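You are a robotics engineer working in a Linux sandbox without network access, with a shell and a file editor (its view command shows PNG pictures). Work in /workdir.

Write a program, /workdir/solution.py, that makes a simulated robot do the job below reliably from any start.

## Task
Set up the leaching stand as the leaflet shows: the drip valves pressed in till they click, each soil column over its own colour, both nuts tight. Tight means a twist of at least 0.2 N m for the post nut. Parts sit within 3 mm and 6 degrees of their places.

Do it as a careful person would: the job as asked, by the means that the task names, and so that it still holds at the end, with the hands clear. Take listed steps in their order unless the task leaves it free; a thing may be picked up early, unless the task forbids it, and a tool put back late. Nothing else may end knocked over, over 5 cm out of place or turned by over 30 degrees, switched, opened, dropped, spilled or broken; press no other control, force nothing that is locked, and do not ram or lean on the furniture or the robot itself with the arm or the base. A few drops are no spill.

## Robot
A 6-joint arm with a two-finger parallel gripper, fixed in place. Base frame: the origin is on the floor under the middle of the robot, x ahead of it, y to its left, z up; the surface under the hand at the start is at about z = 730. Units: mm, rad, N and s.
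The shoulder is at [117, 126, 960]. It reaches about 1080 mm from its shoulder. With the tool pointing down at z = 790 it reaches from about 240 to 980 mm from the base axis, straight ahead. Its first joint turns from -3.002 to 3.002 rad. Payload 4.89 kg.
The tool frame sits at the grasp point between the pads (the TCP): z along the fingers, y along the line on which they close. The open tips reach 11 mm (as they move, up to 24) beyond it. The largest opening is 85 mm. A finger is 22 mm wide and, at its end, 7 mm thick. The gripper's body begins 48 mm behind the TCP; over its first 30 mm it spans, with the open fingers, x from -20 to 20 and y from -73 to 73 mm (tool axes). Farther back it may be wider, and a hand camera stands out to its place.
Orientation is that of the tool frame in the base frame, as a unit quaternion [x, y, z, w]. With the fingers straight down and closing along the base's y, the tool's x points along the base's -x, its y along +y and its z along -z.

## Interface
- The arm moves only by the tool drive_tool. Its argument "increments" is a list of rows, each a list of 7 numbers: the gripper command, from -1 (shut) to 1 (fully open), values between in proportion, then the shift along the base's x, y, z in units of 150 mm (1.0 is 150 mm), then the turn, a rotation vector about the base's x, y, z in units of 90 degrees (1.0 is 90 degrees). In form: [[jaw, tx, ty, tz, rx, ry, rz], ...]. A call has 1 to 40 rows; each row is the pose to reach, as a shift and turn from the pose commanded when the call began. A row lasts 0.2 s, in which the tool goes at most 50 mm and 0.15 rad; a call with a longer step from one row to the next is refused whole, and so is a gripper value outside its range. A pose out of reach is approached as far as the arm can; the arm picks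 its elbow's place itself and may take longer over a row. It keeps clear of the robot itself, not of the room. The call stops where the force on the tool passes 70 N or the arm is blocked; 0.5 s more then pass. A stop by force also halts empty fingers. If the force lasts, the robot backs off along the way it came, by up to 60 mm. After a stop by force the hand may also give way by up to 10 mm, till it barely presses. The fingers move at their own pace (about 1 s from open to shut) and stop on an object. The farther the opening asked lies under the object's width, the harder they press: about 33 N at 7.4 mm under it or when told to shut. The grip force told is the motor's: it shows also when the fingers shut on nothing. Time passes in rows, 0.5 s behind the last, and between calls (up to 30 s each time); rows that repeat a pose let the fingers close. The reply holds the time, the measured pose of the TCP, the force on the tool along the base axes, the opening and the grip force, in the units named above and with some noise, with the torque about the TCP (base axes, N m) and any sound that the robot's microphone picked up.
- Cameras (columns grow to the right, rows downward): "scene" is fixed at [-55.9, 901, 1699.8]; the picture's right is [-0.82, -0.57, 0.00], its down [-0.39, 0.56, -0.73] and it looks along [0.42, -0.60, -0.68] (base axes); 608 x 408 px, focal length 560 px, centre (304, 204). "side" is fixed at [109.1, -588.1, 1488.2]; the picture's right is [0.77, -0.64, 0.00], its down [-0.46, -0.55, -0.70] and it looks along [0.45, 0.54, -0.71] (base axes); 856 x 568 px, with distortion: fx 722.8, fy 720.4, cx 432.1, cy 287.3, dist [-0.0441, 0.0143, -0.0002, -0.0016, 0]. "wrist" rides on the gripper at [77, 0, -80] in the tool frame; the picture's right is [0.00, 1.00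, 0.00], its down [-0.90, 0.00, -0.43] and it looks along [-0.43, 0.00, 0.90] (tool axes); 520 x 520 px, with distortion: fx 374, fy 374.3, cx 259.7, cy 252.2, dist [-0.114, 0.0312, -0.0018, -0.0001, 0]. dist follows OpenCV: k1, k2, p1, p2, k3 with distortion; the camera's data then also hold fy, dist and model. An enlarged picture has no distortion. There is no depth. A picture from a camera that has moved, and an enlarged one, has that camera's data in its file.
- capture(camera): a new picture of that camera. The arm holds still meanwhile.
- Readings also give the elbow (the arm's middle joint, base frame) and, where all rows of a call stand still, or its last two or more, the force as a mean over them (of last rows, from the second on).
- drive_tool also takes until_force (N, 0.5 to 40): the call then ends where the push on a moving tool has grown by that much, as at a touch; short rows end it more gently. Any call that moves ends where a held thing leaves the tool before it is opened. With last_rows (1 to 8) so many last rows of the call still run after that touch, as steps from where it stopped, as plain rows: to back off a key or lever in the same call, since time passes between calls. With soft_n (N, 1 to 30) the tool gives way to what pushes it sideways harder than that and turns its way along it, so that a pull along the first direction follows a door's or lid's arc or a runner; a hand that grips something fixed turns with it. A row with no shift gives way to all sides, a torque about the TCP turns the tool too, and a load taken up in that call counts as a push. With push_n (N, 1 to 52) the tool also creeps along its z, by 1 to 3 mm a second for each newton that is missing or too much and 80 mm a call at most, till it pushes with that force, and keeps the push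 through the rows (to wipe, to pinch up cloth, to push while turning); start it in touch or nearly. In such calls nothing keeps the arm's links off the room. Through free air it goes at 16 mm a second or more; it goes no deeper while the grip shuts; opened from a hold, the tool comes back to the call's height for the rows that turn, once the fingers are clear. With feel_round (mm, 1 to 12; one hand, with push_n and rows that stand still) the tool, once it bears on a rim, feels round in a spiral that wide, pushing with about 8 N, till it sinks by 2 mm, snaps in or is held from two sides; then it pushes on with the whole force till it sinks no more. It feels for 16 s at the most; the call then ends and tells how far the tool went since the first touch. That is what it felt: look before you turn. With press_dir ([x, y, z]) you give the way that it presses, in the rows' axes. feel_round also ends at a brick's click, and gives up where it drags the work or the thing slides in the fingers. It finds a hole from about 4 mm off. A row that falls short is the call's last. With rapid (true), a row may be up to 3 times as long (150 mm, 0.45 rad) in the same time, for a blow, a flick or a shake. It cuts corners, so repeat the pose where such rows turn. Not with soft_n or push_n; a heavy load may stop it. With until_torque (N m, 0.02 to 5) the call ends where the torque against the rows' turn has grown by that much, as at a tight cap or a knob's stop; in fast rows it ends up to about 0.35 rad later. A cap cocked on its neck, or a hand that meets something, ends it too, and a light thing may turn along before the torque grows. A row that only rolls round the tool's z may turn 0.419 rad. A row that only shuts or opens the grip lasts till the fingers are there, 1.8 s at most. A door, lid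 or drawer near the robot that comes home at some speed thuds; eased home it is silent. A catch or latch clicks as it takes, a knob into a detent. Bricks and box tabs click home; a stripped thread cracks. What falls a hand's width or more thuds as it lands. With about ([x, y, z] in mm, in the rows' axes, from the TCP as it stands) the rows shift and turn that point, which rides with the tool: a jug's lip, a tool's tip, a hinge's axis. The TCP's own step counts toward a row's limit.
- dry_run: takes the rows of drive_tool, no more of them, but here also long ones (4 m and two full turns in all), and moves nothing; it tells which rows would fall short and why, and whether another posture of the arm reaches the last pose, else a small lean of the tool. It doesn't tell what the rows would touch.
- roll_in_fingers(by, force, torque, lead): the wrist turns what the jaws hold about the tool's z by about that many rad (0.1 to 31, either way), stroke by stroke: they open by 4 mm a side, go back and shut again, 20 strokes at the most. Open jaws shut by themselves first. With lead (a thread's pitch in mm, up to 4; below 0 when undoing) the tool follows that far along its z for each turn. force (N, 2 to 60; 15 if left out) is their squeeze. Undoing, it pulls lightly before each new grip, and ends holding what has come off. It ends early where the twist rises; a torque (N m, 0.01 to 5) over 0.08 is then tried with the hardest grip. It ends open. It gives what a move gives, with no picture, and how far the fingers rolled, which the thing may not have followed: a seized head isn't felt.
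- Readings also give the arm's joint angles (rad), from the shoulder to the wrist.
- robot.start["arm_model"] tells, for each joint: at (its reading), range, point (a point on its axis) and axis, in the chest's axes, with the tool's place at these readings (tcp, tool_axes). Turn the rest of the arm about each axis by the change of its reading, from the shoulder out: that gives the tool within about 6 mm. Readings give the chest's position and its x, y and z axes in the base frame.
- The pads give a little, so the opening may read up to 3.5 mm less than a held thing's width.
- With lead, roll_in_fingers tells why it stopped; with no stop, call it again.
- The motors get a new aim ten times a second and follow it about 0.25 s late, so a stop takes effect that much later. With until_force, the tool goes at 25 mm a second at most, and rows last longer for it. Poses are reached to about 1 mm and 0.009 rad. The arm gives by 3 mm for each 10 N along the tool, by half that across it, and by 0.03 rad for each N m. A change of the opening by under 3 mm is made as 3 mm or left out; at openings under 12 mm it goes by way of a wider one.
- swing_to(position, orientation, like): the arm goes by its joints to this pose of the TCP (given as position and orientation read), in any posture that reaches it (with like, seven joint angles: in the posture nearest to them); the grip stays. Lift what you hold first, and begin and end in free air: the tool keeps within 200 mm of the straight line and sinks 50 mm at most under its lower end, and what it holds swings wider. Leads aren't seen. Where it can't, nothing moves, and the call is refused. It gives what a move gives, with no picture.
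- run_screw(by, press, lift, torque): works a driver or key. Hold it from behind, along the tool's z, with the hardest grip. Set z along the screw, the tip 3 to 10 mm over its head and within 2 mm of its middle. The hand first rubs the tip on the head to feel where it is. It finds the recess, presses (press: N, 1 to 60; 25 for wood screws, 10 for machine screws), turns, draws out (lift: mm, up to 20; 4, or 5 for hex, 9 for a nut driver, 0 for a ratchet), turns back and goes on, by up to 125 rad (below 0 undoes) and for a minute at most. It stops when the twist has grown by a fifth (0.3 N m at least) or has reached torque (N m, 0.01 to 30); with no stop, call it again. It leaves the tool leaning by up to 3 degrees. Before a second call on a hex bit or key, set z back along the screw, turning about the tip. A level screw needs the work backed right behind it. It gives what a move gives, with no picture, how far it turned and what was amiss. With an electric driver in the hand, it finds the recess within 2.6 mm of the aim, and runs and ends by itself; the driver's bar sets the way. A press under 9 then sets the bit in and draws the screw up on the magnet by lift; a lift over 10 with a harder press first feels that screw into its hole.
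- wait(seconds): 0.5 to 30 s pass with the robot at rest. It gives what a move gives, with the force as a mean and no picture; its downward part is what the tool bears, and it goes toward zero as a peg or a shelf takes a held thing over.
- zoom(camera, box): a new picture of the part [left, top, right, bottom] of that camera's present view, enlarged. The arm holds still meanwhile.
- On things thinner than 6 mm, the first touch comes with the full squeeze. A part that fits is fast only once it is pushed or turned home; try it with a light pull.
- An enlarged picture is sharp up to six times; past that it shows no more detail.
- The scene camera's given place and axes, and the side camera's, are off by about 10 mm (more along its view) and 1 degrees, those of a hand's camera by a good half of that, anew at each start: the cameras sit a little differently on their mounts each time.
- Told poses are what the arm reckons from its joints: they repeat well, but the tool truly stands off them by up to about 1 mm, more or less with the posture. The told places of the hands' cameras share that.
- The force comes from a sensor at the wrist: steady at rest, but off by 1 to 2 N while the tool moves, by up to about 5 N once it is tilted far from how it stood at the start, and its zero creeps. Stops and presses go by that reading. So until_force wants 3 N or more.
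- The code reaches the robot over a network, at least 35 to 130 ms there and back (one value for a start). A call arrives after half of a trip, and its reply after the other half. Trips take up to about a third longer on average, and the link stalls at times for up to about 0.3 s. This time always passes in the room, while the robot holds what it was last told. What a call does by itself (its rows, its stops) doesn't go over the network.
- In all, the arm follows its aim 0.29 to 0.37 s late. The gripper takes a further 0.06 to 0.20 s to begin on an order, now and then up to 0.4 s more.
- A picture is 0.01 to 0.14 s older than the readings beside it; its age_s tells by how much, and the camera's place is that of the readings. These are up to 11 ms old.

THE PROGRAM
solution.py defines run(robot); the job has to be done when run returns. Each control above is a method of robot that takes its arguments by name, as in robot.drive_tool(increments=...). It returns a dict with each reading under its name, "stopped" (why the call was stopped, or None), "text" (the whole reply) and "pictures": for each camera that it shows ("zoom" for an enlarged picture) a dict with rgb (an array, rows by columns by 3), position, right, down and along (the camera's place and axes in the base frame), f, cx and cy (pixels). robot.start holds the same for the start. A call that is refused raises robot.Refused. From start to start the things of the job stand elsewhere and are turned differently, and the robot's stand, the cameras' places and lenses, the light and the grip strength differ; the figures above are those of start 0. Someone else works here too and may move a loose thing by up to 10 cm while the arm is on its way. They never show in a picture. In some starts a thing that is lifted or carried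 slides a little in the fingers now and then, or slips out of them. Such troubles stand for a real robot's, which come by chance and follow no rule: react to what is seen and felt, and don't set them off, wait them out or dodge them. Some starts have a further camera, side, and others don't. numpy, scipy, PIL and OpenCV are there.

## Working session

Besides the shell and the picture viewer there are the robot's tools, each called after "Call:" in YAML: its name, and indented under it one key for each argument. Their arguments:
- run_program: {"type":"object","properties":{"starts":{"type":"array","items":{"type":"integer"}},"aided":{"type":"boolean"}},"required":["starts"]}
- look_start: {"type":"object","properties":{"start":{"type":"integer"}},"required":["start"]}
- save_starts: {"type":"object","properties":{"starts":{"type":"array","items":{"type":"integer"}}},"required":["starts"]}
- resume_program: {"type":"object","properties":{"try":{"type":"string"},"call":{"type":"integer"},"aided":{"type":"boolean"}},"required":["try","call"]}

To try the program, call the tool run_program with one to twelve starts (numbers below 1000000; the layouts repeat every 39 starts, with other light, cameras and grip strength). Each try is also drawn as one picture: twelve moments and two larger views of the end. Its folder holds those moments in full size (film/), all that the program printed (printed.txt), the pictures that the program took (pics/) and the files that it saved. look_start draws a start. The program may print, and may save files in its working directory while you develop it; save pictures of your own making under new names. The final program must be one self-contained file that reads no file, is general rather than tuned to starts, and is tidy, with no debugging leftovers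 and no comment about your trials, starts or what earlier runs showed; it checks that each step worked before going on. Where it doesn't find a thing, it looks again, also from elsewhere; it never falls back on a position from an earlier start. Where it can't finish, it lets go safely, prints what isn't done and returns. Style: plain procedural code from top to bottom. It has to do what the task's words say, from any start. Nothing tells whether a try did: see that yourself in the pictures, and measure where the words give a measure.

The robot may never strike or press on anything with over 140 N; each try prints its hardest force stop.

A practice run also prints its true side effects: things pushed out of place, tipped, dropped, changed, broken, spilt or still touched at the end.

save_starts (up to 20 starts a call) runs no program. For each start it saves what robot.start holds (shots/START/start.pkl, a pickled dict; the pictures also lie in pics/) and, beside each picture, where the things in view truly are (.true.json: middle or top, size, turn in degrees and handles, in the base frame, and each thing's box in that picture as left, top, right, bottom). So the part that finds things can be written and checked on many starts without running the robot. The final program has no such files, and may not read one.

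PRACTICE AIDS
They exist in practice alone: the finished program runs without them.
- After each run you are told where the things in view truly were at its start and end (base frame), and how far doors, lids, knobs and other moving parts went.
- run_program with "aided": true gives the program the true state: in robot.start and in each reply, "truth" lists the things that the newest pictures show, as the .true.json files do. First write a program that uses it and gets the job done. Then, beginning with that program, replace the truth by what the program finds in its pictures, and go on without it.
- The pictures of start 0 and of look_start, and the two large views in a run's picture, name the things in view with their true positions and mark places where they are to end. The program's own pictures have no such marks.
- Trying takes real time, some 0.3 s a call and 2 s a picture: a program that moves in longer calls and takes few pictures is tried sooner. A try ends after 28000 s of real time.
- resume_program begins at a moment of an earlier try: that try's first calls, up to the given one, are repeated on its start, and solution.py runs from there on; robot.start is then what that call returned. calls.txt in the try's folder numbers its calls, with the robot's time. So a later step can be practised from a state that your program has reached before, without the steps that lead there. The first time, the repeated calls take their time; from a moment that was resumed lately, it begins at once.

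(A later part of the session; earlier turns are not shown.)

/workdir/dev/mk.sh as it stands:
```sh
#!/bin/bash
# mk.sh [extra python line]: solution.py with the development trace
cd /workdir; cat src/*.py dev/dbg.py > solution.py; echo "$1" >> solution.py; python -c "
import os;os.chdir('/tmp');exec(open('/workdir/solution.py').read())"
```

```bash
cd /workdir; dev/mk.sh; cat src/i_job.py
```

```text
# ---------------------------------------------------------------- handling parts

def empty_places(rig, kind):
    return [x for x in STEPS[kind] if (kind, x) not in rig["filled"]]


def seats_for(rig, part):
    """The poses in which the part may be let go on the stand."""
    kind = part["kind"]
    return [seat_of(rig["stand"], kind, x, SEATS[kind][2]) for x in empty_places(rig, kind)
            if kind != "column" or COLOURS[STATIONS.index(x)] == part.get("colour")]


def holding(rig):
    return rig["held"] is not None and abs(rig["width"] - rig["held"]["width"] + 1) < 3.5


def withdraw(rig):
    """Lifts the empty hand straight up, clear of all things, and opens it."""
    rig["held"] = None
    air = air_under(rig["p"][None], rig["R"][None], loaded_hand(rig), skyline(rig), ROOMY)[0]
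    move(rig, rig["p"] + max(10 - air, 1) * Z, step=15)
    rig["opening"] = 85


def let_go(rig, opening):
    """Eases the grip first, so that a part under strain isn't flung."""
    set_grip(rig, min(rig["width"] + 3.5, opening))
    set_grip(rig, opening)
    withdraw(rig)


def between_pads(rig, part):
    """The part in the tool's axes, as the shutting pads centre and square it."""
    axes = rig["R"].T @ part["R"]
    if abs(axes[1, 2]) > 0.9:
        along, across = np.sign(axes[1, 2]) * Y, X
    else:
        along, across = unit(axes[:, 2] * (1, 0, 1)), Y if axes[1, 1] > 0 else -Y
    centre = to_local(rig, middle(part)) * (1, 0, 1)
    return dict(part, p=centre - along * height_of(part["kind"]) / 2,
                R=np.column_stack([np.cross(across, along), across, along]))


def still_there(rig, part):
    """Whether a look from where the hand is bears out the part's pose, as far as the part isn't hidden."""
    view, others = look(rig, middle(part), 60 if is_round(part) else 150), neighbours(around(rig), part, 70)
    if in_sight(part, view, others) < 0.4:
        return True
    seen = fit(part, [view], others, (3, 1.5), (3, 3, 0.05, 0.002, 0.002, 0.1))
    across = np.cross(middle(seen) - middle(part), unit(middle(part) - view["eye"]))
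    return seen["support"] > 0.22 and length(across) < 2.5


def lift(rig, height):
    """Lifts the held part, unless it sticks; tells whether it came free."""
    start = rig["p"]
    move(rig, start + height * Z, step=5, until_force=10)
    free = rig["p"][2] > start[2] + height - 4 or not holding(rig)
    if not free:
        lower(rig, start, 20)
    return free


def pick(rig, part, grasp):
    """Takes up a part and tells whether the hand holds it; if not, looks what has become of it."""
    p, R = grasp["p"], grasp["R"]
    rig["opening"] = grasp["opening"]
    if travel(rig, p, R):
        top = to_world(part, skin(part["kind"]))[:, 2].max()
        above = np.r_[p[:2], min(max(top + 38, p[2] + 15), rig["p"][2])]
        if settle(rig, above, R) and still_there(rig, part) and lower(rig, p, 6) < 3:
            rig["held"] = dict(between_pads(rig, part), width=grasp["width"], taken_at=(part["p"], part["R"]),
                               down=-R[2], failed=[])
            set_grip(rig, 0)
            if holding(rig) and lift(rig, 25):
                forget(rig, part)
                return True
    part["failed"] = [*part.get("failed", ()), (p, R)]
    let_go(rig, grasp["opening"])
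    search_near(rig, part["p"])
    return False


def credit(seen, expected):
    """How far a fit of the held part is to be believed: one that has it jump needs much more support."""
    shift, turn = length(middle(seen) - middle(expected)), length(seen["R"][:, 2] - expected["R"][:, 2])
    return (seen["support"] - 0.004 * shift - 0.6 * turn) * (1 if shift < 3.5 and turn < 0.08 else 0.8)


def fit_load(rig, view):
    """The held part as one picture shows it. That tells the distance of a small part poorly, which is therefore taken
    to have slid downward, if at all, at some time between the grasp and now."""
    part, things = carried(rig), around(rig)
    downs = np.array([rig["R"] @ part["down"], -Z])
    fits = [fit(moved(part, slide * unit(downs.sum(0)), turn * rig["R"][:, 1], rig["p"]), [view], things,
                (4, 2.5, 1.5, 1), (3, 2, 4, 0.003, 0.001 + abs(turn), 0.003), rig["R"])
            for slide, turn in product((0, -4, 4, 8, 13, 19), (0, -0.04, 0.04, -0.14, 0.14))]
    seen = max(fits, key=lambda thing: credit(thing, part))
    if seen["support"] < 0.25 or in_sight(part, view, things) < 0.5 * in_sight(part, view, []):
        return part
    sight = unit(rig["p"] - view["eye"])
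    across, shift = np.cross(rig["R"][:, 1], sight), to_world(seen, to_local(part, rig["p"])) - rig["p"]
    depths = (shift @ across - np.clip(shift @ across, -0.8, 0.8)) * np.clip(downs @ sight / (downs @ across), -3, 3)
    depth = np.clip(shift @ sight, depths.min(), depths.max())
    return dict(seen, p=seen["p"] + is_round(part) * (depth - shift @ sight) * sight)


def look_at_load(rig):
    """Measures how the held part sits in the fingers. Gives the view, trued up sideways by that part."""
    part = carried(rig)
    view = look(rig, (middle(part) + part["p"]) / 2, 65 if is_round(part) else 150)
    part = fit_load(rig, view)
    view["eye"] = view["eye"] - to_local(rig, middle(part))[1] * rig["R"][:, 1]
    rig["held"] = between_pads(rig, part)
    return dict(view, veils=view["veils"] + [carried(rig)])


def suited(rig, release, shift=0):
    """The release, with the tool pose that it takes as the held part now sits."""
    goal = dict(release["goal"], p=release["goal"]["p"] + shift)
    R = spin(np.cross(release["R"] @ rig["held"]["R"][:, 2], goal["R"][:, 2])) @ release["R"]
    return dict(release, goal=goal, p=goal["p"] - R @ rig["held"]["p"], R=R)


def bring(rig, goals):
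    """Carries the held part to above the best of the goals, and gives the release."""
    maps = relief(around(rig))
    for _ in range(3):
        release = best_release(to_local(rig["held"], 0 * Z), rig["held"]["R"].T, rig["held"]["width"], goals, maps)
        if release["cost"] == np.inf or not travel(rig, release["p"], release["R"]) or not holding(rig):
            return None
        move(rig, rig["p"], rest=1)
        look_at_load(rig)
        if length(suited(rig, release)["p"] - release["p"]) < 4:
            break
    return suited(rig, release)


def put_down(rig):
    """Sets the held part down on free ground, or else where it was taken from."""
    former = dict(thing_at(rig["held"]["kind"], *rig["held"]["taken_at"]), cost=30)
    goals = resting_places(former["kind"], seats_for(rig, rig["held"]), mats_of(rig), relief(around(rig)))
    release = bring(rig, goals + [former])
    if release:
        settle(rig, release["p"] + 15 * Z, release["R"])
    elif holding(rig):
        travel(rig, rig["p"] + middle(former) - middle(carried(rig)), rig["R"])
    if holding(rig):
        lower(rig, np.r_[rig["p"][:2], release["p"][2] - 8 if release else TABLE], 4)
        rig["loose"].append(carried(rig))
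        let_go(rig, rig["held"]["width"] + 12)
    else:
        withdraw(rig)
        search_near(rig, rig["p"])


def seat_shift(rig, view):
    """How far one view shows the stand, with all on it, to be off its reckoned place; None if it isn't there."""
    things, axes = [rig["stand"], *seated(rig)], axes_along(carried(rig)["p"] - view["eye"])[:, :2]
    scans = [entry for thing in things for entry in scan(thing, [view], neighbours(things, thing, 300), 3)]
    shift = axes @ solve_step(scans, [edges["direction"] @ axes for _, edges in scans], 3, np.ones(2), np.zeros(2))
    agreed = sum(match(edges, edges["direction"] @ shift, 0.4)[1] @ edges["weight"] for _, edges in scans)
    shown = sum(edges["weight"].sum() for _, edges in scans)
    return np.zeros(3) if shown < 60 else shift if agreed > 0.36 * shown else None


def feel_down(rig, p, beyond):
    """Lowers the held part to a place, feeling for the hole where it meets a rim; tells whether it got there.
    A valve goes stiffly for the last 6 mm, and stands by itself from there on."""
    stiff = 6 if rig["held"]["kind"] == "valve" else 0
    short = lower(rig, p - beyond * Z, 5) - beyond
    if short > max(stiff + 1, 2.5) and holding(rig):
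        move(rig, rig["p"], rest=2, push_n=8, feel_round=4, press_dir=[0, 0, -1])
    if short > 2.5:
        short = lower(rig, np.r_[rig["p"][:2], p[2] - beyond], 12 if stiff else 6) - beyond
    return holding(rig) and -4.3 < short < max(stiff, 2.5)


def jiggle(rig, size):
    """Swings the held bar to and fro round its lower hole, and levels it."""
    bar = carried(rig)
    pivot = min(to_world(bar, np.outer(POSTS, X)), key=lambda hole: hole[2])
    poses = [moved(rig, size * np.sin(5 * phase) * bar["R"][:, 0], size * np.sin(phase) / 55 * Z, pivot)
             for phase in np.linspace(0, 2 * np.pi, 22)]
    follow(rig, np.array([pose["p"] for pose in poses]), np.array([pose["R"] for pose in poses]))
    look_at_load(rig)
    level = moved(rig, 0, np.cross(carried(rig)["R"][:, 2], Z), middle(carried(rig)))
    move(rig, level["p"], level["R"], rest=1)


def thread_bar(rig):
    """Eases a bar onto the thick parts of both posts, step by step. An end that catches tips the bar in the fingers."""
    gate, depth, size = TABLE + GATES[rig["held"]["kind"]], 3.5, 1.3
    while depth < 11 and size < 3.3 and holding(rig):
        short = lower(rig, rig["p"] + (gate - depth - carried(rig)["p"][2]) * Z, 5)
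        look_at_load(rig)
        if short < 2 and tilt_of(carried(rig)["R"]) < 0.9 * DEG:
            depth += 3.5
        else:
            move(rig, rig["p"] - np.clip(short - 1, 0, 1) * Z)
            jiggle(rig, size)
            size += 0.2
    return depth > 11


def insert(rig, release):
    """Aims the held part at its seat by a picture of both and lowers it; tells whether it is felt and seen in."""
    kind = rig["held"]["kind"]
    hover = (SEATS[kind][1] - SEATS[kind][2] + 7) * Z
    if not settle(rig, release["p"] + hover, release["R"]):
        return False
    view = look_at_load(rig)
    shift = seat_shift(rig, view) if kind in GRIPS else 0
    if shift is None:
        return False
    release = suited(rig, release, shift)
    if not settle(rig, release["p"] + hover, release["R"]):
        return False
    if kind in GRIPS:
        down = feel_down(rig, release["p"], 3)
    else:
        down = thread_bar(rig) and feel_down(rig, np.r_[rig["p"][:2], suited(rig, release)["p"][2]], 5.5)
    if not down:
        return False
    look_at_load(rig)
    return length(carried(rig)["p"] - release["goal"]["p"]) < 8 and tilt_of(carried(rig)["R"]) < 14 * DEG


def push(rig, part, stroke):
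    """Pushes a part gently with one finger, and looks where it has got to."""
    rig["opening"] = stroke["opening"]
    p, R = stroke["p"], stroke["R"]
    if travel(rig, p, R) and settle(rig, p + 40 * Z, R) and lower(rig, p, 5) < 4:
        move(rig, rig["p"] + stroke["shift"] + 4 * unit(stroke["shift"]), step=1.5, until_force=3.5)
        move(rig, rig["p"] - 3 * unit(stroke["shift"]))
    withdraw(rig)
    part["failed"] = [*part.get("failed", ()), (p, R)]
    search_near(rig, part["p"])


def shift_aside(rig, part):
    """Moves a part to free ground, where it lies handier; tells whether there was a way to try it."""
    maps = relief(around(rig, part))
    plan = plan_move(part, resting_places(part["kind"], seats_for(rig, part), mats_of(rig), maps), maps)
    if plan["cost"] < np.inf and pick(rig, part, plan["grasp"]):
        put_down(rig)
    return plan["cost"] < np.inf


def make_room(rig, part):
    """For a part that can't go straight to its seat: moves it, pushes it out, or moves away what hinders either."""
    if shift_aside(rig, part):
        return
    fixed = [rig["stand"], *rig["fixtures"], *seated(rig)]
    ideal = next(grasps(part, relief(fixed)), None) or plan_push(part, fixed)
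    stroke = plan_push(part, around(rig, part))
    if ideal["cost"] < np.inf and ("shift" not in ideal or stroke["cost"] > ideal["cost"] + 2.5):
        needed = np.vstack([to_world(ideal, hand_points(ideal["opening"], 10)[:, :3]),
                            to_world(part, skin(part["kind"])) + ideal.get("shift", 0)])
        near = neighbours(rig["loose"], part, 110)
        for other in sorted(near, key=lambda other: distance_to(other, needed).min())[:3]:
            other = confirm(rig, other, close_views(rig, other, 80)) if is_round(other) else None
            if other and shift_aside(rig, other):
                return
    if stroke["cost"] < np.inf:
        push(rig, part, stroke)


def hand_over(rig, kind, x, height):
    """Takes the hand to above a seat; gives the best upright tool pose at the given height over it."""
    release = best_release(height * Z, DOWN, grip_width(kind), [seat_of(rig["stand"], kind, x)], relief(around(rig)))
    arrived = release["cost"] < np.inf and travel(rig, release["p"], release["R"])
    return release["p"] if arrived and settle(rig, release["p"] + 22 * Z, release["R"]) else None


def press_valve(rig, x):
    """Presses a valve down with the shut fingertips till it clicks; tells whether it is home."""
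    rig["opening"] = 0
    p = hand_over(rig, "valve", x, height_of("valve") + tip_reach(0))
    if p is None:
        return False
    unloaded = rig["force"]
    clicked = "heard" in move(rig, p - 2 * Z, step=2, until_force=6)["text"]
    for _ in range(35):
        load = rig["force"] - unloaded
        if load[2] > (12 if clicked else 54) or not -2.5 < rig["p"][2] - p[2] < 13:
            break
        clicked |= "heard" in move(rig, rig["p"] + np.r_[GIVE * load[:2], -1.1], rest=2)["text"]
    return abs(rig["p"][2] - p[2]) < (2.5 if clicked else 1.5)


def tighten_nut(rig, x, restart):
    """Runs a nut down its post till the twist is reached, and tells whether it was. One that bound on its way is
    first backed off."""
    rig["opening"] = grip_width("nut") + 14
    p = hand_over(rig, "nut", x, tip_reach(grip_width("nut")) + 4)
    if p is None or lower(rig, p + 4.5 * Z, 6) > 3:
        return False
    if restart:
        note(rig, rig["robot"].roll_in_fingers(by=-9, force=30))
    for _ in range(5):
        reply = note(rig, rig["robot"].roll_in_fingers(by=31, force=15, torque=0.35, lead=1))
        if reply["stopped"] or rig["p"][2] < p[2] - 3:
            break
    return "torque" in (reply["stopped"] or "")


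def finish_seat(rig, kind, x):
    """Presses or tightens a part that was left on its seat, and looks whether it sits there. If so, it is booked as
    fitted; if not, it counts as loose again."""
    fast = False
    for _ in range(3):
        fast = press_valve(rig, x) if kind == "valve" else tighten_nut(rig, x, fast) if kind == "nut" else True
        withdraw(rig)
        part = look_at_seat(rig, kind, x)
        if not part or length((part["p"] - seat_of(rig["stand"], kind, x)["p"])[:2]) > 2.5:
            relocate_stand(rig)
            part = look_at_seat(rig, kind, x)
        seat = seat_of(rig["stand"], kind, x)
        if not part:
            search_near(rig, seat["p"])
            return
        off = middle(part) - middle(seat)
        if length(off[:2]) > 3 or tilt_of(part["R"]) > 6 * DEG or off[2] > 2 and kind not in ("valve", "nut"):
            rig["loose"].append(part)
            return
        if fast and off[2] < 2:
            rig["filled"].append((kind, x))
            return
    raise RuntimeError(f"a {kind} won't go home")


# ---------------------------------------------------------------- the job

def plan_for(rig, part):
    return plan_move(part, seats_for(rig, part), relief(around(rig, part)))


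def deliver(rig):
    """Puts the held part into one of the empty places. Failing that it is set down, or searched for if it fell."""
    for attempt in range(4):
        release = bring(rig, seats_for(rig, rig["held"])) if holding(rig) else None
        if not release:
            break
        if insert(rig, release) or holding(rig) and not lift(rig, SEATS[rig["held"]["kind"]][1]):
            let_go(rig, release["opening"])
            finish_seat(rig, release["goal"]["kind"], release["goal"]["station"])
            return
        if holding(rig) and attempt % 2 == 0:
            relocate_stand(rig)
    if holding(rig):
        put_down(rig)
    else:
        withdraw(rig)
        search_near(rig, rig["p"])


def recover(rig, kind):
    """For a kind of which no loose part is known: finishes one that is found in a seat, or searches the table."""
    taken = [x for x in empty_places(rig, kind) if look_at_seat(rig, kind, x)]
    if taken:
        finish_seat(rig, kind, taken[0])
    elif rig["surveys"] < 8:
        survey(rig)
    else:
        raise RuntimeError(f"a {kind} wasn't found")


def fit_one(rig, kind):
    """One attempt to bring a part of the kind to one of the empty places."""
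    parts = [part for part in rig["loose"] if part["kind"] == kind]
    if not parts:
        recover(rig, kind)
        return
    guess = min(parts, key=lambda part: plan_for(rig, part)["cost"])
    part = confirm(rig, guess, close_views(rig, guess, 80 if is_round(guess) else 160))
    if not part:
        search_near(rig, guess["p"])
        return
    plan = plan_for(rig, part)
    if plan["cost"] == np.inf:
        make_room(rig, part)
    elif pick(rig, part, plan["grasp"]):
        deliver(rig)


def review(rig, kind):
    """Looks the stand over at the end of a step, and sees to any part that has been knocked off its seat meanwhile."""
    views = relocate_stand(rig)
    for x in STEPS[kind]:
        rig["filled"].remove((kind, x))
        if support(seat_of(rig["stand"], kind, x), views, around(rig)) > 0.22:
            rig["filled"].append((kind, x))
        else:
            finish_seat(rig, kind, x)


def do_step(rig, kind):
    """Fits all parts of a kind, and returns only once they are seen in their places."""
    rig["due"] = [(kind, x) for x in STEPS[kind]]
    for _ in range(10 + 5 * len(STEPS[kind])):
        fit_one(rig, kind)
        if not empty_places(rig, kind):
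            review(rig, kind)
        if not empty_places(rig, kind):
            return
    raise RuntimeError(f"a {kind} couldn't be fitted")


def assemble(rig):
    """Finds all things, then goes through the leaflet's steps."""
    measure_stand(rig)
    survey(rig)
    if len(rig["fixtures"]) < 3:
        survey(rig)
    if len(rig["fixtures"]) < 3:
        raise RuntimeError("the leaflet or a mat wasn't found")
    for kind in STEPS:
        do_step(rig, kind)


def run(robot):
    rig = {"robot": robot, "opening": 85, "error": np.zeros(6), "white": np.array([5.1, 0, 0]), "stand": None,
           "fixtures": [], "loose": [], "due": [], "filled": [], "held": None, "surveys": 0}
    note(rig, robot.start)
    try:
        assemble(rig)
        print("The stand is set up.")
    except (RuntimeError, robot.Refused) as trouble:
        undone = [kind for kind in STEPS for _ in empty_places(rig, kind)]
        print(f"Stopped: {trouble}. Not fitted: {', '.join(undone)}.")
        if holding(rig):
            put_down(rig)
    withdraw(rig)
    travel(rig, np.array([400.0, 0.0, 1080.0]), DOWN)
```

Call:
run_program:
  starts: [29]
  aided: true

```text
start 29: the program ran to its end; ended at 873 s after 505 calls; force stops 0; side effects: none; picture: runs/035_start29/film.png
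truly, at the start (base frame, mm): leaching stand middle [735.0, 51.0, 807.0], turned -161.0 degrees; collecting vial middle [711.0, 341.0, 765.0], turned 153.0 degrees; collecting vial middle [792.0, 335.0, 765.0], turned -171.0 degrees; collecting vial middle [855.0, 283.0, 765.0], turned -106.0 degrees; collecting vial middle [852.0, 329.0, 765.0], turned -96.0 degrees; valve bar middle [901.0, 398.0, 745.0], turned -15.0 degrees; guide bar middle [764.0, 496.0, 750.0], turned -6.0 degrees; red soil column middle [951.0, -188.0, 742.0], turned 90.0 degrees; reservoir cup middle [770.0, -119.0, 758.0], turned -102.0 degrees; yellow soil column middle [864.0, -311.0, 779.0], turned 70.0 degrees; reservoir cup middle [780.0, -171.0, 758.0], turned -90.0 degrees; green soil column middle [659.0, -291.0, 779.0], turned -115.0 degrees; reservoir cup middle [780.0, -229.0, 758.0], turned -90.0 degrees; blue soil column middle [890.0, -124.0, 779.0], turned 53.0 degrees; reservoir cup middle [780.0, -287.0, 758.0], turned -90.0 degrees; drip valve middle [896.0, -244.0, 748.0], turned -22.0 degrees
truly, at the end (base frame, mm): leaching stand middle [735.0, 51.0, 807.0], turned -161.0 degrees; collecting vial middle [709.0, 42.0, 766.0], turned -128.0 degrees; collecting vial middle [657.0, 25.0, 766.0], turned -137.0 degrees; collecting vial middle [761.0, 60.0, 766.0], turned 122.0 degrees; collecting vial middle [814.0, 77.0, 766.0], turned 123.0 degrees; valve bar middle [943.0, 408.0, 744.0], turned -18.0 degrees; guide bar middle [764.0, 497.0, 750.0], turned -5.0 degrees; red soil column middle [951.0, -188.0, 742.0], turned 90.0 degrees; reservoir cup middle [770.0, -119.0, 758.0], turned -102.0 degrees; yellow soil column middle [864.0, -311.0, 779.0], turned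 70.0 degrees; reservoir cup middle [780.0, -171.0, 758.0], turned -90.0 degrees; green soil column middle [659.0, -291.0, 779.0], turned -115.0 degrees; reservoir cup middle [780.0, -229.0, 758.0], turned -90.0 degrees; blue soil column middle [890.0, -124.0, 779.0], turned 53.0 degrees; reservoir cup middle [780.0, -287.0, 758.0], turned -90.0 degrees; drip valve middle [896.0, -244.0, 748.0], turned -22.0 degrees
Stopped: dev patience. Not fitted: valve bar, valve, valve, valve, valve, guide bar, nut, nut, column, column, column, column, cup, cup, cup, cup.
calls 505 sim 873.1 real 844 cpu 107 None
```

```bash
cd /workdir; cat dev/tr.sh; grep -n "" runs/035_start29/trace.txt | wc -l; dev/tr.sh 035_start29 200 420 | cut -c1-230
```

```text
#!/bin/bash
# tr.sh run_start from to [grep -v pattern]: compact trace
awk -v a=$2 -v b=$3 '$1>=a && $1<=b' /workdir/runs/$1/trace.txt | grep -v -E "w [0-9.]+ stops so far: [0-9]+, the hardest at [0-9]+ N$" | sed -E "s/stops so far: [0-9]+, the hardest at [0-9]+ N//" | grep -v -E "${4:-XXXX}" | sed -E 's/^ *([0-9]+) +[0-9]+/\1/; s/confirm +<[^>]*(T->|>) \[[0-9]+\]/confirm/; s/(pick|make_room|shift_aside) +<([a-z ]+)\[[^>]*(T->|>)/\1 \2/; s/ +/ /g; s/\[ /[/g; s/ \]/]/g; s/-?0\.([] ])/0\1/g; s/([[ -])0\./\1./g; s/ T->/>/'
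134
204 confirm <vial [791.8 335.6 765.8] ax[0 0 100] m0.62 s0.62 T[.2 -.6 -.8]>
204 pick vial {c0.2 p[792.8 335.6 791.] tilt0 o48}
212 pick -> True
216 load d [.5 0 1.1] rot -.2 s0.61 T[-.9 -.9 .4]
216 insert {c0.2 p[658.1 25.5 792.8] tilt0 o44}
221 load d [0 0 0] rot .0 s0.59 T[.1 -.5 1.]
227 load d [-.2 0 -.2] rot -.0 s0.59 T[-.3 .1 1.2]
227 insert -> True
230 finish_seat vial 82.5
237 seat vial 82.5 [-.1 .4 -1.4] tilt .2 s0.55 T[-.1 -.1 .8]
237 fit_one vial
243 confirm <vial [852.7 329.5 765.6] ax[0 0 100] m0.61 s0.61 T[-.7 -.5 -.6]>
243 pick vial {c0.2 p[852.7 329.5 790.8] tilt0 o48}
253 pick -> True
257 load d [.4 0 .4] rot .0 s0.59 T[-.7 -.8 .1]
257 insert {c0.2 p[813. 77.1 791.8] tilt0 o44}
263 load d [-.3 0 -.3] rot .0 s0.60 T[-.9 -.2 -.3]
269 load d [.3 0 .3] rot -.1 s0.58 T[-.3 -.3 .8]
269 insert -> True
272 finish_seat vial -82.5
279 seat vial -82.5 [.5 .5 -.9] tilt .5 s0.54 T[.1 -.8 .4]
279 review vial
279 relocate_stand 
292 fit stand d [.4 0 0] rot [0 0 0] s0.70
292 relocate_stand -> [4]
292 fit_one valve bar
298 confirm <valve bar [901.6 398.8 745.8] ax[6 -2 100] m0.91 s0.91 T[-.6 -.8 -.8]>
298 make_room valve bar 
298 shift_aside valve bar 
298 shift_aside -> False
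298 push <valve bar [901.6 398.8 745.8] ax[6 -2 100] m0.91 s0.91 T[-.6 -.8 -.8]> {c-2.6 p[837.9 370.3 766.9] tilt0 o14}
306 search_near [901.2 398.9 739.8]
319 missing {} cpu 0
319 fit_one valve bar
325 confirm <valve bar [907.1 404.3 749.] ax[9 -2 100] m0.58 s0.58 T[-.1 .7 -4.]>
325 make_room valve bar 
325 shift_aside valve bar 
325 shift_aside -> False
325 push <valve bar [907.1 404.3 749.] ax[9 -2 100] m0.58 s0.58 T[-.1 .7 -4.]> {c-2.6 p[852.6 378.3 765.7] tilt0 o14}
332 search_near [906.6 404.5 743.1]
345 missing {} cpu 0
345 fit_one valve bar
351 confirm LOST <valve bar [907.1 404.3 749.] ax[9 -2 100] m0.58 s0.58 T[8.9 10.7 -4.]>
351 search_near [906.6 404.5 743.1]
363 new <valve bar [915.8 415.4 745.2] ax[6 -2 100] m0.83 s0.86 T[.2 -.4 -.2]>
363 missing {} cpu 0
363 fit_one valve bar
369 confirm <valve bar [915.6 415.4 745.2] ax[6 -1 100] m0.87 s0.89 T[.4 -.4 -.2]>
369 make_room valve bar 
369 shift_aside valve bar 
369 shift_aside -> False
369 push <valve bar [915.6 415.4 745.2] ax[6 -1 100] m0.87 s0.89 T[.4 -.4 -.2]> {c-2.6 p[758. 446.2 766.5] tilt0 o14}
376 search_near [915.2 415.5 739.2]
389 missing {} cpu 0
389 fit_one valve bar
395 confirm <valve bar [918.5 416. 746.1] ax[6 -2 100] m0.63 s0.66 T[19.5 -7. -2.1]>
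395 make_room valve bar 
395 shift_aside valve bar 
395 shift_aside -> False
395 push <valve bar [918.5 416. 746.1] ax[6 -2 100] m0.63 s0.66 T[19.5 -7. -2.1]> {c-3.4 p[757.4 426.2 764.2] tilt0 o14}
403 search_near [918.2 416.1 740.1]
416 missing {} cpu 0
416 fit_one valve bar
```

```bash
cd /workdir; cat src/e_reach.py src/f_plan.py
```

```text
# ---------------------------------------------------------------- the arm, the hand and the room that they need

ARM_BASE = np.array([60.0, 0.0, 960.0])
UPPER_ARM, FOREARM, WRIST_ASIDE, WRIST_LINK, WRIST_CAP, HAND_LENGTH = 425.0, 392.0, 134.0, 100.0, 35.0, 242.0
JOINT_RANGES = np.array([(-2.0, 2.0), (-1.2, 1.8), (0.3, 2.72), (-0.9, 4.55), (0.35, 2.8), (-2.97, 2.97)])
CAMERA_PLACE = np.array([77.0, 0.0, -80.0])
CAMERA_AXES = np.array([[0, 1, 0], [-0.9027, 0, -0.4303], [-0.4303, 0, 0.9027]]).T
GROUND_CORNER, GROUND_SIZE = np.array([100, -800]), np.array([1200, 1600])
MARGINS = (1, 2, 4, 8, 16, 64)
ROOMY, WIDE, ARM_WIDE = 3, 4, 5


def posture(p, R):
    """For tool poses: the joint angles, their least margin to the ends of their ranges, and points along the arm."""
    p, R = np.reshape(p, (-1, 3)), np.reshape(R, (-1, 3, 3))
    tool_x, tool_z = R[..., 0], R[..., 2]
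    wrist = p - HAND_LENGTH * tool_z - ARM_BASE
    base = np.arctan2(wrist[:, 1], wrist[:, 0]) - np.arcsin(WRIST_ASIDE / np.maximum(length(wrist[:, :2]), 135))
    ahead = np.column_stack([np.cos(base), np.sin(base), 0 * base])
    aside = np.cross(Z, ahead)
    pitch = np.arctan2(-(tool_z * ahead).sum(1), -tool_z[:, 2])
    link = np.cos(pitch)[:, None] * ahead - np.outer(np.sin(pitch), Z)
    knuckle = wrist - WRIST_LINK * link
    out, up = (knuckle * ahead).sum(1), knuckle[:, 2]
    bend = np.arccos(((out ** 2 + up ** 2 - UPPER_ARM ** 2 - FOREARM ** 2) / (2 * UPPER_ARM * FOREARM)).clip(-1, 1))
    shoulder = np.arctan2(out, up) - np.arctan2(FOREARM * np.sin(bend), UPPER_ARM + FOREARM * np.cos(bend))
    swing = np.arccos((tool_z * aside).sum(1).clip(-1, 1))
    roll = np.arctan2((tool_x * np.cross(link, tool_z)).sum(1), -(tool_x * link).sum(1))
    joints = np.column_stack([base, shoulder, bend, shoulder + bend - pitch, swing, roll])
    margin = np.minimum(joints - JOINT_RANGES[:, 0], JOINT_RANGES[:, 1] - joints).min(1)
    elbow = UPPER_ARM * (np.sin(shoulder)[:, None] * ahead + np.outer(np.cos(shoulder), Z))
    chain = [elbow, knuckle - WRIST_ASIDE * aside, knuckle, wrist]
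    points = [a + share * (b - a) for a, b in zip(chain, chain[1:]) for share in (0.5, 0.75, 1.0)]
    return joints, margin, np.stack(points + [knuckle - WRIST_CAP * link], 1) + ARM_BASE


def tool_poses(joints):
    """The tool's places and axes for rows of joint angles."""
    base, shoulder, bend, wrist, swing, roll = joints.T[..., None]
    ahead = np.cos(base) * X + np.sin(base) * Y
    aside = np.cross(Z, ahead)
    link = np.cos(shoulder + bend - wrist) * ahead - np.sin(shoulder + bend - wrist) * Z
    tool_z = np.cos(swing) * aside + np.sin(swing) * np.cross(aside, link)
    tool_x = np.sin(roll) * np.cross(link, tool_z) - np.cos(roll) * link
    p = ARM_BASE + WRIST_ASIDE * aside + WRIST_LINK * link + HAND_LENGTH * tool_z
    for size, angle in ((UPPER_ARM, shoulder), (FOREARM, shoulder + bend)):
        p = p + size * (np.sin(angle) * ahead + np.cos(angle) * Z)
    return p, np.stack([tool_x, np.cross(tool_z, tool_x), tool_z], -1)


def tool_tilt(R):
    return np.arccos((-R[..., 2, 2]).clip(-1, 1))


def strain(p, R, headroom):
    """A cost of tool poses for leaning and for nearing the arm's limits, there and so far above."""
    margin = np.minimum(posture(p, R)[1], posture(p + headroom * Z, R)[1])
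    cost = (tool_tilt(R) / (45 * DEG)) ** 2 + np.maximum(0.25 - margin, 0) * 4
    return np.where(margin > 0.06, cost, np.inf)


def tip_reach(width):
    """How far the fingertips reach beyond the grasp point at this opening."""
    return np.sqrt(57.5 ** 2 - (width / 2 - 5.7) ** 2) - 33


def finger_boxes(width):
    """The pads, their backs, the knuckles and the links at this opening, in the tool's axes."""
    half, tip = width / 2, tip_reach(width)
    boxes = [(11, half, half + 7.5, tip - 38, tip), (8, half + 7, half + 13.5, tip - 42, tip - 6),
             (14.5, half + 2, half + 30, tip - 60, tip - 41), (19.5, 0, 55 + half / 3, -105, min(tip - 58, -44))]
    return np.reshape([(-x, x, *sorted((side * y0, side * y1)), z0, z1)
                       for x, y0, y1, z0, z1 in boxes for side in (-1, 1)], (-1, 3, 2))


@lru_cache(None)
def hand_points(opening, shut):
    """Points all over the hand and the room that its pads sweep as they shut to the given width.
    The fourth column is the first of the margins that suits a point's spacing."""
    boxes = finger_boxes(opening)
    boxes[:2, 2, 1] = tip_reach(shut)
    boxes[0, 1, 1], boxes[1, 1, 0] = -shut / 2, shut / 2
    fine = np.vstack([lattice(box, step) for box, step in zip(boxes, (5.5, 5.5, 7.5, 7.5))])
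    body = [(-32, 32, -40, 40, -105, -78), (-55, -28, -24, 24, -125, -82), (69, 97, -14, 14, -109, -79),
            (40, 70, -12, 12, -126, -98)]
    coarse = np.vstack([lattice(box, 15) for box in [*boxes[4:], *np.reshape(body, (-1, 3, 2))]]
                       + [circle(0, 0, 39 if z > -170 else 45, z, 15)[0] for z in range(-220, -100, 15)])
    return np.vstack([np.insert(fine, 3, 0, 1), np.insert(coarse, 3, ROOMY, 1)])


@lru_cache(80)
def tops_of(kind, place, axes):
    """The cells of the ground under a thing, and the height of its top over each."""
    thing = thing_at(kind, place, np.reshape(axes, (3, 3)))
    corners = to_world(thing, skin(kind))[:, :2] - GROUND_CORNER
    low, high = np.clip([corners.min(0) - 2, corners.max(0) + 3], 0, GROUND_SIZE).astype(int)
    cells = np.mgrid[low[0]:high[0], low[1]:high[1]].reshape(2, -1)
    starts = to_local(thing, np.insert(cells.T + GROUND_CORNER, 2, 0, 1))
    enter, leave = crossings(thing["shape"], starts, thing["R"][2:], 0)
    return tuple(cells), np.where(enter < leave, leave, 0).max(1)


def relief(things, floor=TABLE):
    """Maps of the height of what is highest over each mm of the table, widened by each of the margins."""
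    maps = np.full((len(MARGINS), *GROUND_SIZE), floor, np.float32)
    for thing in things:
        cells, tops = tops_of(thing["kind"], tuple(thing["p"]), tuple(thing["R"].flat))
        maps[-1][cells] = np.maximum(maps[-1][cells], tops)
    for level, more in enumerate(np.diff([0, *MARGINS])):
        form = cv2.MORPH_RECT if level == ARM_WIDE else cv2.MORPH_ELLIPSE
        maps[level] = cv2.dilate(maps[level - 1], cv2.getStructuringElement(form, (2 * more + 1, 2 * more + 1)))
    return maps


def height_over(maps, level, points):
    cells = (points[..., :2] - (GROUND_CORNER - 0.5)).astype(int).clip(0, GROUND_SIZE - 1)
    return points[..., 2] - maps[level, cells[..., 0], cells[..., 1]]


def air_under(p, R, hand, maps, level):
    """For tool poses: how far the hand could sink before it meets the map of the given margin, or the arm its map."""
    points = hand[:, :3] @ R.transpose(0, 2, 1) + p[:, None]
    gaps = height_over(maps, np.maximum(level, hand[:, 3].astype(int)), points) - hand[:, 3]
    return np.minimum(gaps.min(1), height_over(maps, ARM_WIDE, posture(p, R)[2]).min(1) - MARGINS[ARM_WIDE])


def crowding(p, R, hand, maps):
    """A cost of tool poses for coming near things, there or on the way straight down to them,
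    and for things that hide the fingertips from the camera."""
    costs, free, tips = np.full(len(p), np.inf), np.arange(len(p)), hand[hand[:, 2] > 5]
    for points, level, cost in ((tips, 0, np.inf), (hand, 0, 4), (hand, 1, 2), (hand, 2, 0.6), (hand, 3, 0)):
        free = free[air_under(p[free], R[free], points, maps, level) > 1.0]
        costs[free] = cost
    sight = np.linspace(20 * Z, CAMERA_PLACE, 10)[3:-1] @ R.transpose(0, 2, 1) + p[:, None]
    return costs + 0.8 * (height_over(maps, ROOMY, sight).min(1) < 0)


# ---------------------------------------------------------------- plans for grasping, releasing and pushing

# For round parts: the radius and the span along the axis of what the pads take, and how far down the pads may reach.
GRIPS = {"vial": (15, 2, 55, (17, 23, 29, 35, 41)), "valve": (10, 16, 32, (8, 10.5, 13, 16.5, 20, 24)),
         "nut": (13.4, 5, 15, (-3, 0, 3, 6.5, 8)), "column": (12, 8, 83, (20, 35, 48, 54, 60, 66)),
         "cup": (18, 10, 40, (5, 11, 17, 23))}
# The leaflet's steps in their order, each with its places along the stand.
STEPS = {"vial": STATIONS, "valve bar": (0.0,), "valve": STATIONS, "guide bar": (0.0,), "nut": POSTS,
         "column": STATIONS, "cup": STATIONS}
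# The height of each part's origin on the stand, and the heights over that at which it enters and at which it is let go.
SEATS = {"vial": (9, 13, 0), "valve bar": (VALVE_SHOULDER, 83, 0), "valve": (68, 16, 5),
         "guide bar": (GUIDE_SHOULDER, 20, 0), "nut": (145, 10, 5.5), "column": (102, 43, 0), "cup": (175, 10, 0)}
# The heights at which the posts become as thick as the holes of each bar.
GATES = {"valve bar": GUIDE_SHOULDER, "guide bar": POST_TOP}
STEEPEST = 64 * DEG


def seat_of(stand, kind, x, raised=0.0):
    return dict(thing_at(kind, to_world(stand, (x, 0, SEATS[kind][0] + raised)), stand["R"]), station=x, cost=0.0)


def grip_width(kind):
    return 2 * GRIPS[kind][0] if kind in GRIPS else np.ptp(SHAPES[kind]["boxes"][0, 1])


def turns_of(thing):
    """The axes in which a part looks as it does now."""
    return np.array([thing["R"] @ spin(angle * DEG * Z) for angle in range(0, 360, 10 if is_round(thing) else 180)])


def bar_holds(kind):
    width = grip_width(kind)
    return [((x, 0, tip_reach(width) + low), DOWN, width, abs(x) / 20 + max(low, 0) / 3)
            for x in (0, -15, 15, -30, 30, -55, 55) for low in (-2.5, 0, 2, 4)]


def flank_holds(kind):
    """Holds on the body of a round part, with the tool at each slant to its axis."""
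    radius, bottom, top, lows = GRIPS[kind]
    tip = tip_reach(2 * radius)
    pad = np.array([(x, 0, z) for x in (-11, 11) for z in (tip - 38, tip)])
    line = np.outer(np.arange(bottom + 0.25, top, 0.5), Z)
    palm = lattice([(-20, 20), (0, 0), (-60, -41)], 4)
    ways = []
    for slant, low in product(np.arange(-165, 181, 15) * DEG, lows):
        R = spin(slant * Y) @ DOWN
        corners = pad @ R.T
        forward = 1 if R[0, 2] > 0 else -1
        centred = 11 * abs(np.cos(slant)) + 13 * abs(np.sin(slant))
        for beyond in sorted({min(centred, limit) for limit in (5, radius - 5, radius - 2.8, centred)}):
            along = low - corners[:, 2].min() if abs(slant) < 110 * DEG else top + bottom - low - corners[:, 2].max()
            p = np.array([forward * (beyond - (forward * corners[:, 0]).max()), 0, along])
            touch = (line - p) @ R
            contact = 0.5 * np.sum((np.abs(touch[:, 0]) < 11) & (touch[:, 2] < tip) & (touch[:, 2] > tip - 38))
            share = contact / min(top - bottom, 26)
            if share > 0.45 and distance_to(thing_at(kind, 0 * Z), p + palm @ R.T).min() > 0:
                ways.append((p, R, 2 * radius, 3 * max(1 - share, 0) + 0.25 * max(9 - beyond, 0) + 0.002 * (top - low)))
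    return ways


def end_holds(kind):
    """Holds for a part that lies hemmed in: on both its ends, or on the stem or the head of a valve."""
    tall = height_of(kind)
    grips = [(X, tall, tall / 2, x) for x in (0, -5, 5, -8, 8) if kind != "column"]
    grips += [(Y, width, along, 0) for width, along in ((8, -4), (8, 3), (17, 44.5), (17, 47)) if kind == "valve"]
    return [(along * Z - R @ (x, 0, tip_reach(width) - beyond), R, width, 3 + (x / 5) ** 2 - min(beyond, 12) / 5)
            for axis, width, along, x in grips for R in (spin(90 * DEG * axis), spin(-90 * DEG * axis))
            for beyond in (GRIPS[kind][0] - 2.5, 4.5)[:1 if kind == "cup" else 2]]


@lru_cache(None)
def holds(kind):
    """Ways to hold a part: the tool's places and axes in the part's axes, the widths, and how insecure each is."""
    ways = flank_holds(kind) + end_holds(kind) if kind in GRIPS else bar_holds(kind)
    return [np.array(column) for column in zip(*ways)]


def staleness(part, p, R):
    """A cost of tool poses for being like those in which the hand already failed at this part."""
    unlike = [length(p - place) / 15 + length((R - axes).reshape(-1, 9)) for place, axes in part.get("failed", ())]
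    return sum(3 * np.maximum(1 - distance, 0) for distance in unlike)


def grasps(part, maps):
    """Free grasps of a part, roughly from the best on: each with its cost, hold, tool pose, width and opening."""
    places, axes, widths, insecurity = holds(part["kind"])
    turns = turns_of(dict(part, R=axes_along(part["R"][:, 2])) if is_round(part) else part)
    hold, turn, play = np.reshape(np.meshgrid(range(len(places)), range(len(turns)), (18, 11, 7)), (3, -1))
    p, R = part["p"] + (turns[turn] @ places[hold, :, None])[..., 0], turns[turn] @ axes[hold]
    widths, askew = widths[hold], np.abs(R[:, 2, 1])
    prior = strain(p, R, 120) + staleness(part, p, R) + insecurity[hold] + 40 / play ** 2 + 12 * askew ** 2
    prior[(tool_tilt(R) > STEEPEST) | (askew * 2 * widths > play)] = np.inf
    order = np.argsort(prior)[:np.isfinite(prior).sum()]
    for first in range(0, len(order), 120):
        batch, found = order[first:first + 120], []
        for width, gap in set(zip(widths[batch], play[batch])):
            some = batch[(widths[batch] == width) & (play[batch] == gap)]
            costs = prior[some] + crowding(p[some], R[some], hand_points(width + gap, width), maps)
            found += [{"cost": cost, "bound": prior[batch[0]], "hold": hold[k], "p": p[k], "R": R[k], "width": width,
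                       "opening": width + gap} for k, cost in zip(some, costs) if cost < np.inf]
        yield from sorted(found, key=lambda grasp: grasp["cost"])


def best_release(place, axes, width, goals, maps):
    """The best tool pose that brings a part to one of the goals, given the hold on it.
    The camera had best look down on the part."""
    turns = np.array([turns_of(goal) for goal in goals])
    owner = np.repeat(range(len(goals)), turns.shape[1])
    p = np.array([goal["p"] for goal in goals])[owner] + np.vstack(turns @ place)
    R = np.vstack(turns @ axes)
    prior = np.array([goal["cost"] for goal in goals])[owner] + strain(p, R, 110)
    prior += 2 * (1 - R[:, 2] @ unit(CAMERA_PLACE)) ** 2
    batch = np.flatnonzero(np.isfinite(prior) & (tool_tilt(R) < STEEPEST + 3 * DEG) & (np.abs(R[:, 2, 1]) < 0.1))
    best = {"cost": np.inf}
    for play in (14, 7) if len(batch) else ():
        costs = prior[batch] + 15 / play ** 2 + crowding(p[batch], R[batch], hand_points(width + play, width), maps)
        if costs.min() < best["cost"]:
            k = batch[costs.argmin()]
            best = {"cost": costs.min(), "p": p[k], "R": R[k], "opening": width + play, "goal": goals[owner[k]]}
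    return best


def plan_move(part, goals, maps):
    """The best grasp of a part together with its release at one of the goals, and their cost."""
    places, axes, widths, _ = holds(part["kind"])
    best, releases = {"cost": np.inf}, {}
    for grasp in grasps(part, maps) if goals else ():
        if grasp["bound"] + 0.15 > best["cost"]:
            break
        hold = grasp["hold"]
        if grasp["cost"] + 0.15 < best["cost"]:
            if hold not in releases:
                releases[hold] = best_release(places[hold], axes[hold], widths[hold], goals, maps)
            if grasp["cost"] + releases[hold]["cost"] < best["cost"]:
                best = {"cost": grasp["cost"] + releases[hold]["cost"], "grasp": grasp, "release": releases[hold]}
    return best


def open_ground(maps, places, reach):
    """For places on level ground: how far, up to the reach, nothing stands higher round them."""
    radii = np.arange(8.0, reach, 8)
    clear = [(height_over(maps, ROOMY, places[:, None] + circle(0, 0, r, MAT + 1, 12)[0]) > 0).all(1) for r in radii]
    return 8.0 * np.cumprod(clear, axis=0).sum(0)


def resting_places(kind, seats, mats, maps):
    """Poses on free patches of the mats, or of the table between them, each with the cost of going on to the seats."""
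    corners = np.vstack([to_world(mat, lattice(mat["shape"]["boxes"][0], 400)) for mat in mats])
    spots = lattice([*zip(corners.min(0)[:2] + 60, corners.max(0)[:2] - 45), (0, 0)], 15)
    floors = -height_over(maps, 0, spots[:, None] + lattice([(-40, 40), (-40, 40), (0, 0)], 8))
    spots[:, 2] = floors.max(1)
    spots = spots[(np.ptp(floors, axis=1) < 1) & (spots[:, 2] < TABLE + MAT + 1)]
    costs = (120 - open_ground(maps, spots, 120)) / 40 + np.abs(length(spots[:, :2]) - 660) / 150
    goals = []
    for _ in range(min(4, len(spots))):
        spot, cost = spots[costs.argmin()], costs.min()
        costs[length(spots - spot) < 110] += 9
        if kind in ("vial", "cup", "nut"):
            goals.append(dict(thing_at(kind, spot), cost=cost))
        for turn in np.arange(0, 360, 45) * DEG if kind in GRIPS else ():
            axis = spin(turn * Z) @ unit(spot * (1, 1, 0))
            place = spot + GRIPS[kind][0] * Z - axis * height_of(kind) / 2
            goals.append(dict(thing_at(kind, place, axes_along(axis)), cost=cost + 2))
    return [dict(goal, cost=goal["cost"] + min(plan_move(goal, seats, maps)["cost"], 20)) for goal in goals]


def plan_push(part, things):
    """A level stroke of one finger, edge first, that pushes a hemmed-in part toward open ground and off no edge."""
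    best, maps, near = {"cost": np.inf}, relief(things), neighbours(things, part, 90)
    body = to_world(part, skin(part["kind"])) - middle(part)
    start = np.r_[middle(part)[:2], lowest(part)]
    rises = [rise for rise in (3, 8, 12, 17) if rise < np.ptp(body[:, 2]) * 0.6]
    lane, finger, facing, rise = np.reshape(np.meshgrid(np.arange(-12, 12.1, 1.5), (-1, 1), (-1, 1), rises), (4, -1))
    for way in circle(0, 0, 1, 0, np.pi / 24)[0]:
        level = 2 * np.cumprod(height_over(maps, 0, start + np.outer(np.arange(2, 62, 2), way)) < 4).sum()
        far = np.clip(level - 14, 8, 24)
        gaps = [standoff(dict(part, p=part["p"] + gone * way + 4 * Z), near) for gone in np.linspace(0, far + 4, 6)]
        scrape = min(gaps[0], 0) - min(gaps[1:])
        if scrape > 0.5:
            continue
        aside = np.cross(Z, way)
        rear = np.where(np.abs(body @ aside - lane[:, None]) < 10, body @ way, 0).min(1)
        R = np.array([np.column_stack([sign * way, -sign * aside, -Z]) for sign in facing])
        prior = (60 - level) / 8 - open_ground(maps, start[None] + far * way, 48)[0] / 8 + (lane / 9) ** 2 + rise / 5
        for opening in (14, 41, 70):
            p = start + np.column_stack([rear - 15, lane + finger * (opening / 2 + 4), rise + tip_reach(opening)]) \
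                @ [way, aside, Z]
            costs, worst = prior + strain(p, R, 120) + staleness(part, p, R), np.zeros(len(p))
            for gone in np.linspace(0, far + 4, 5):
                free = np.flatnonzero(costs + worst < best["cost"])
                crowded = crowding(p[free] + gone * way, R[free], hand_points(opening, opening), maps)
                worst[free] = np.maximum(worst[free], crowded)
            k = (costs + worst).argmin()
            if costs[k] + worst[k] < best["cost"]:
                best = {"cost": costs[k] + worst[k], "p": p[k], "R": R[k], "opening": opening, "shift": far * way}
    return best
```

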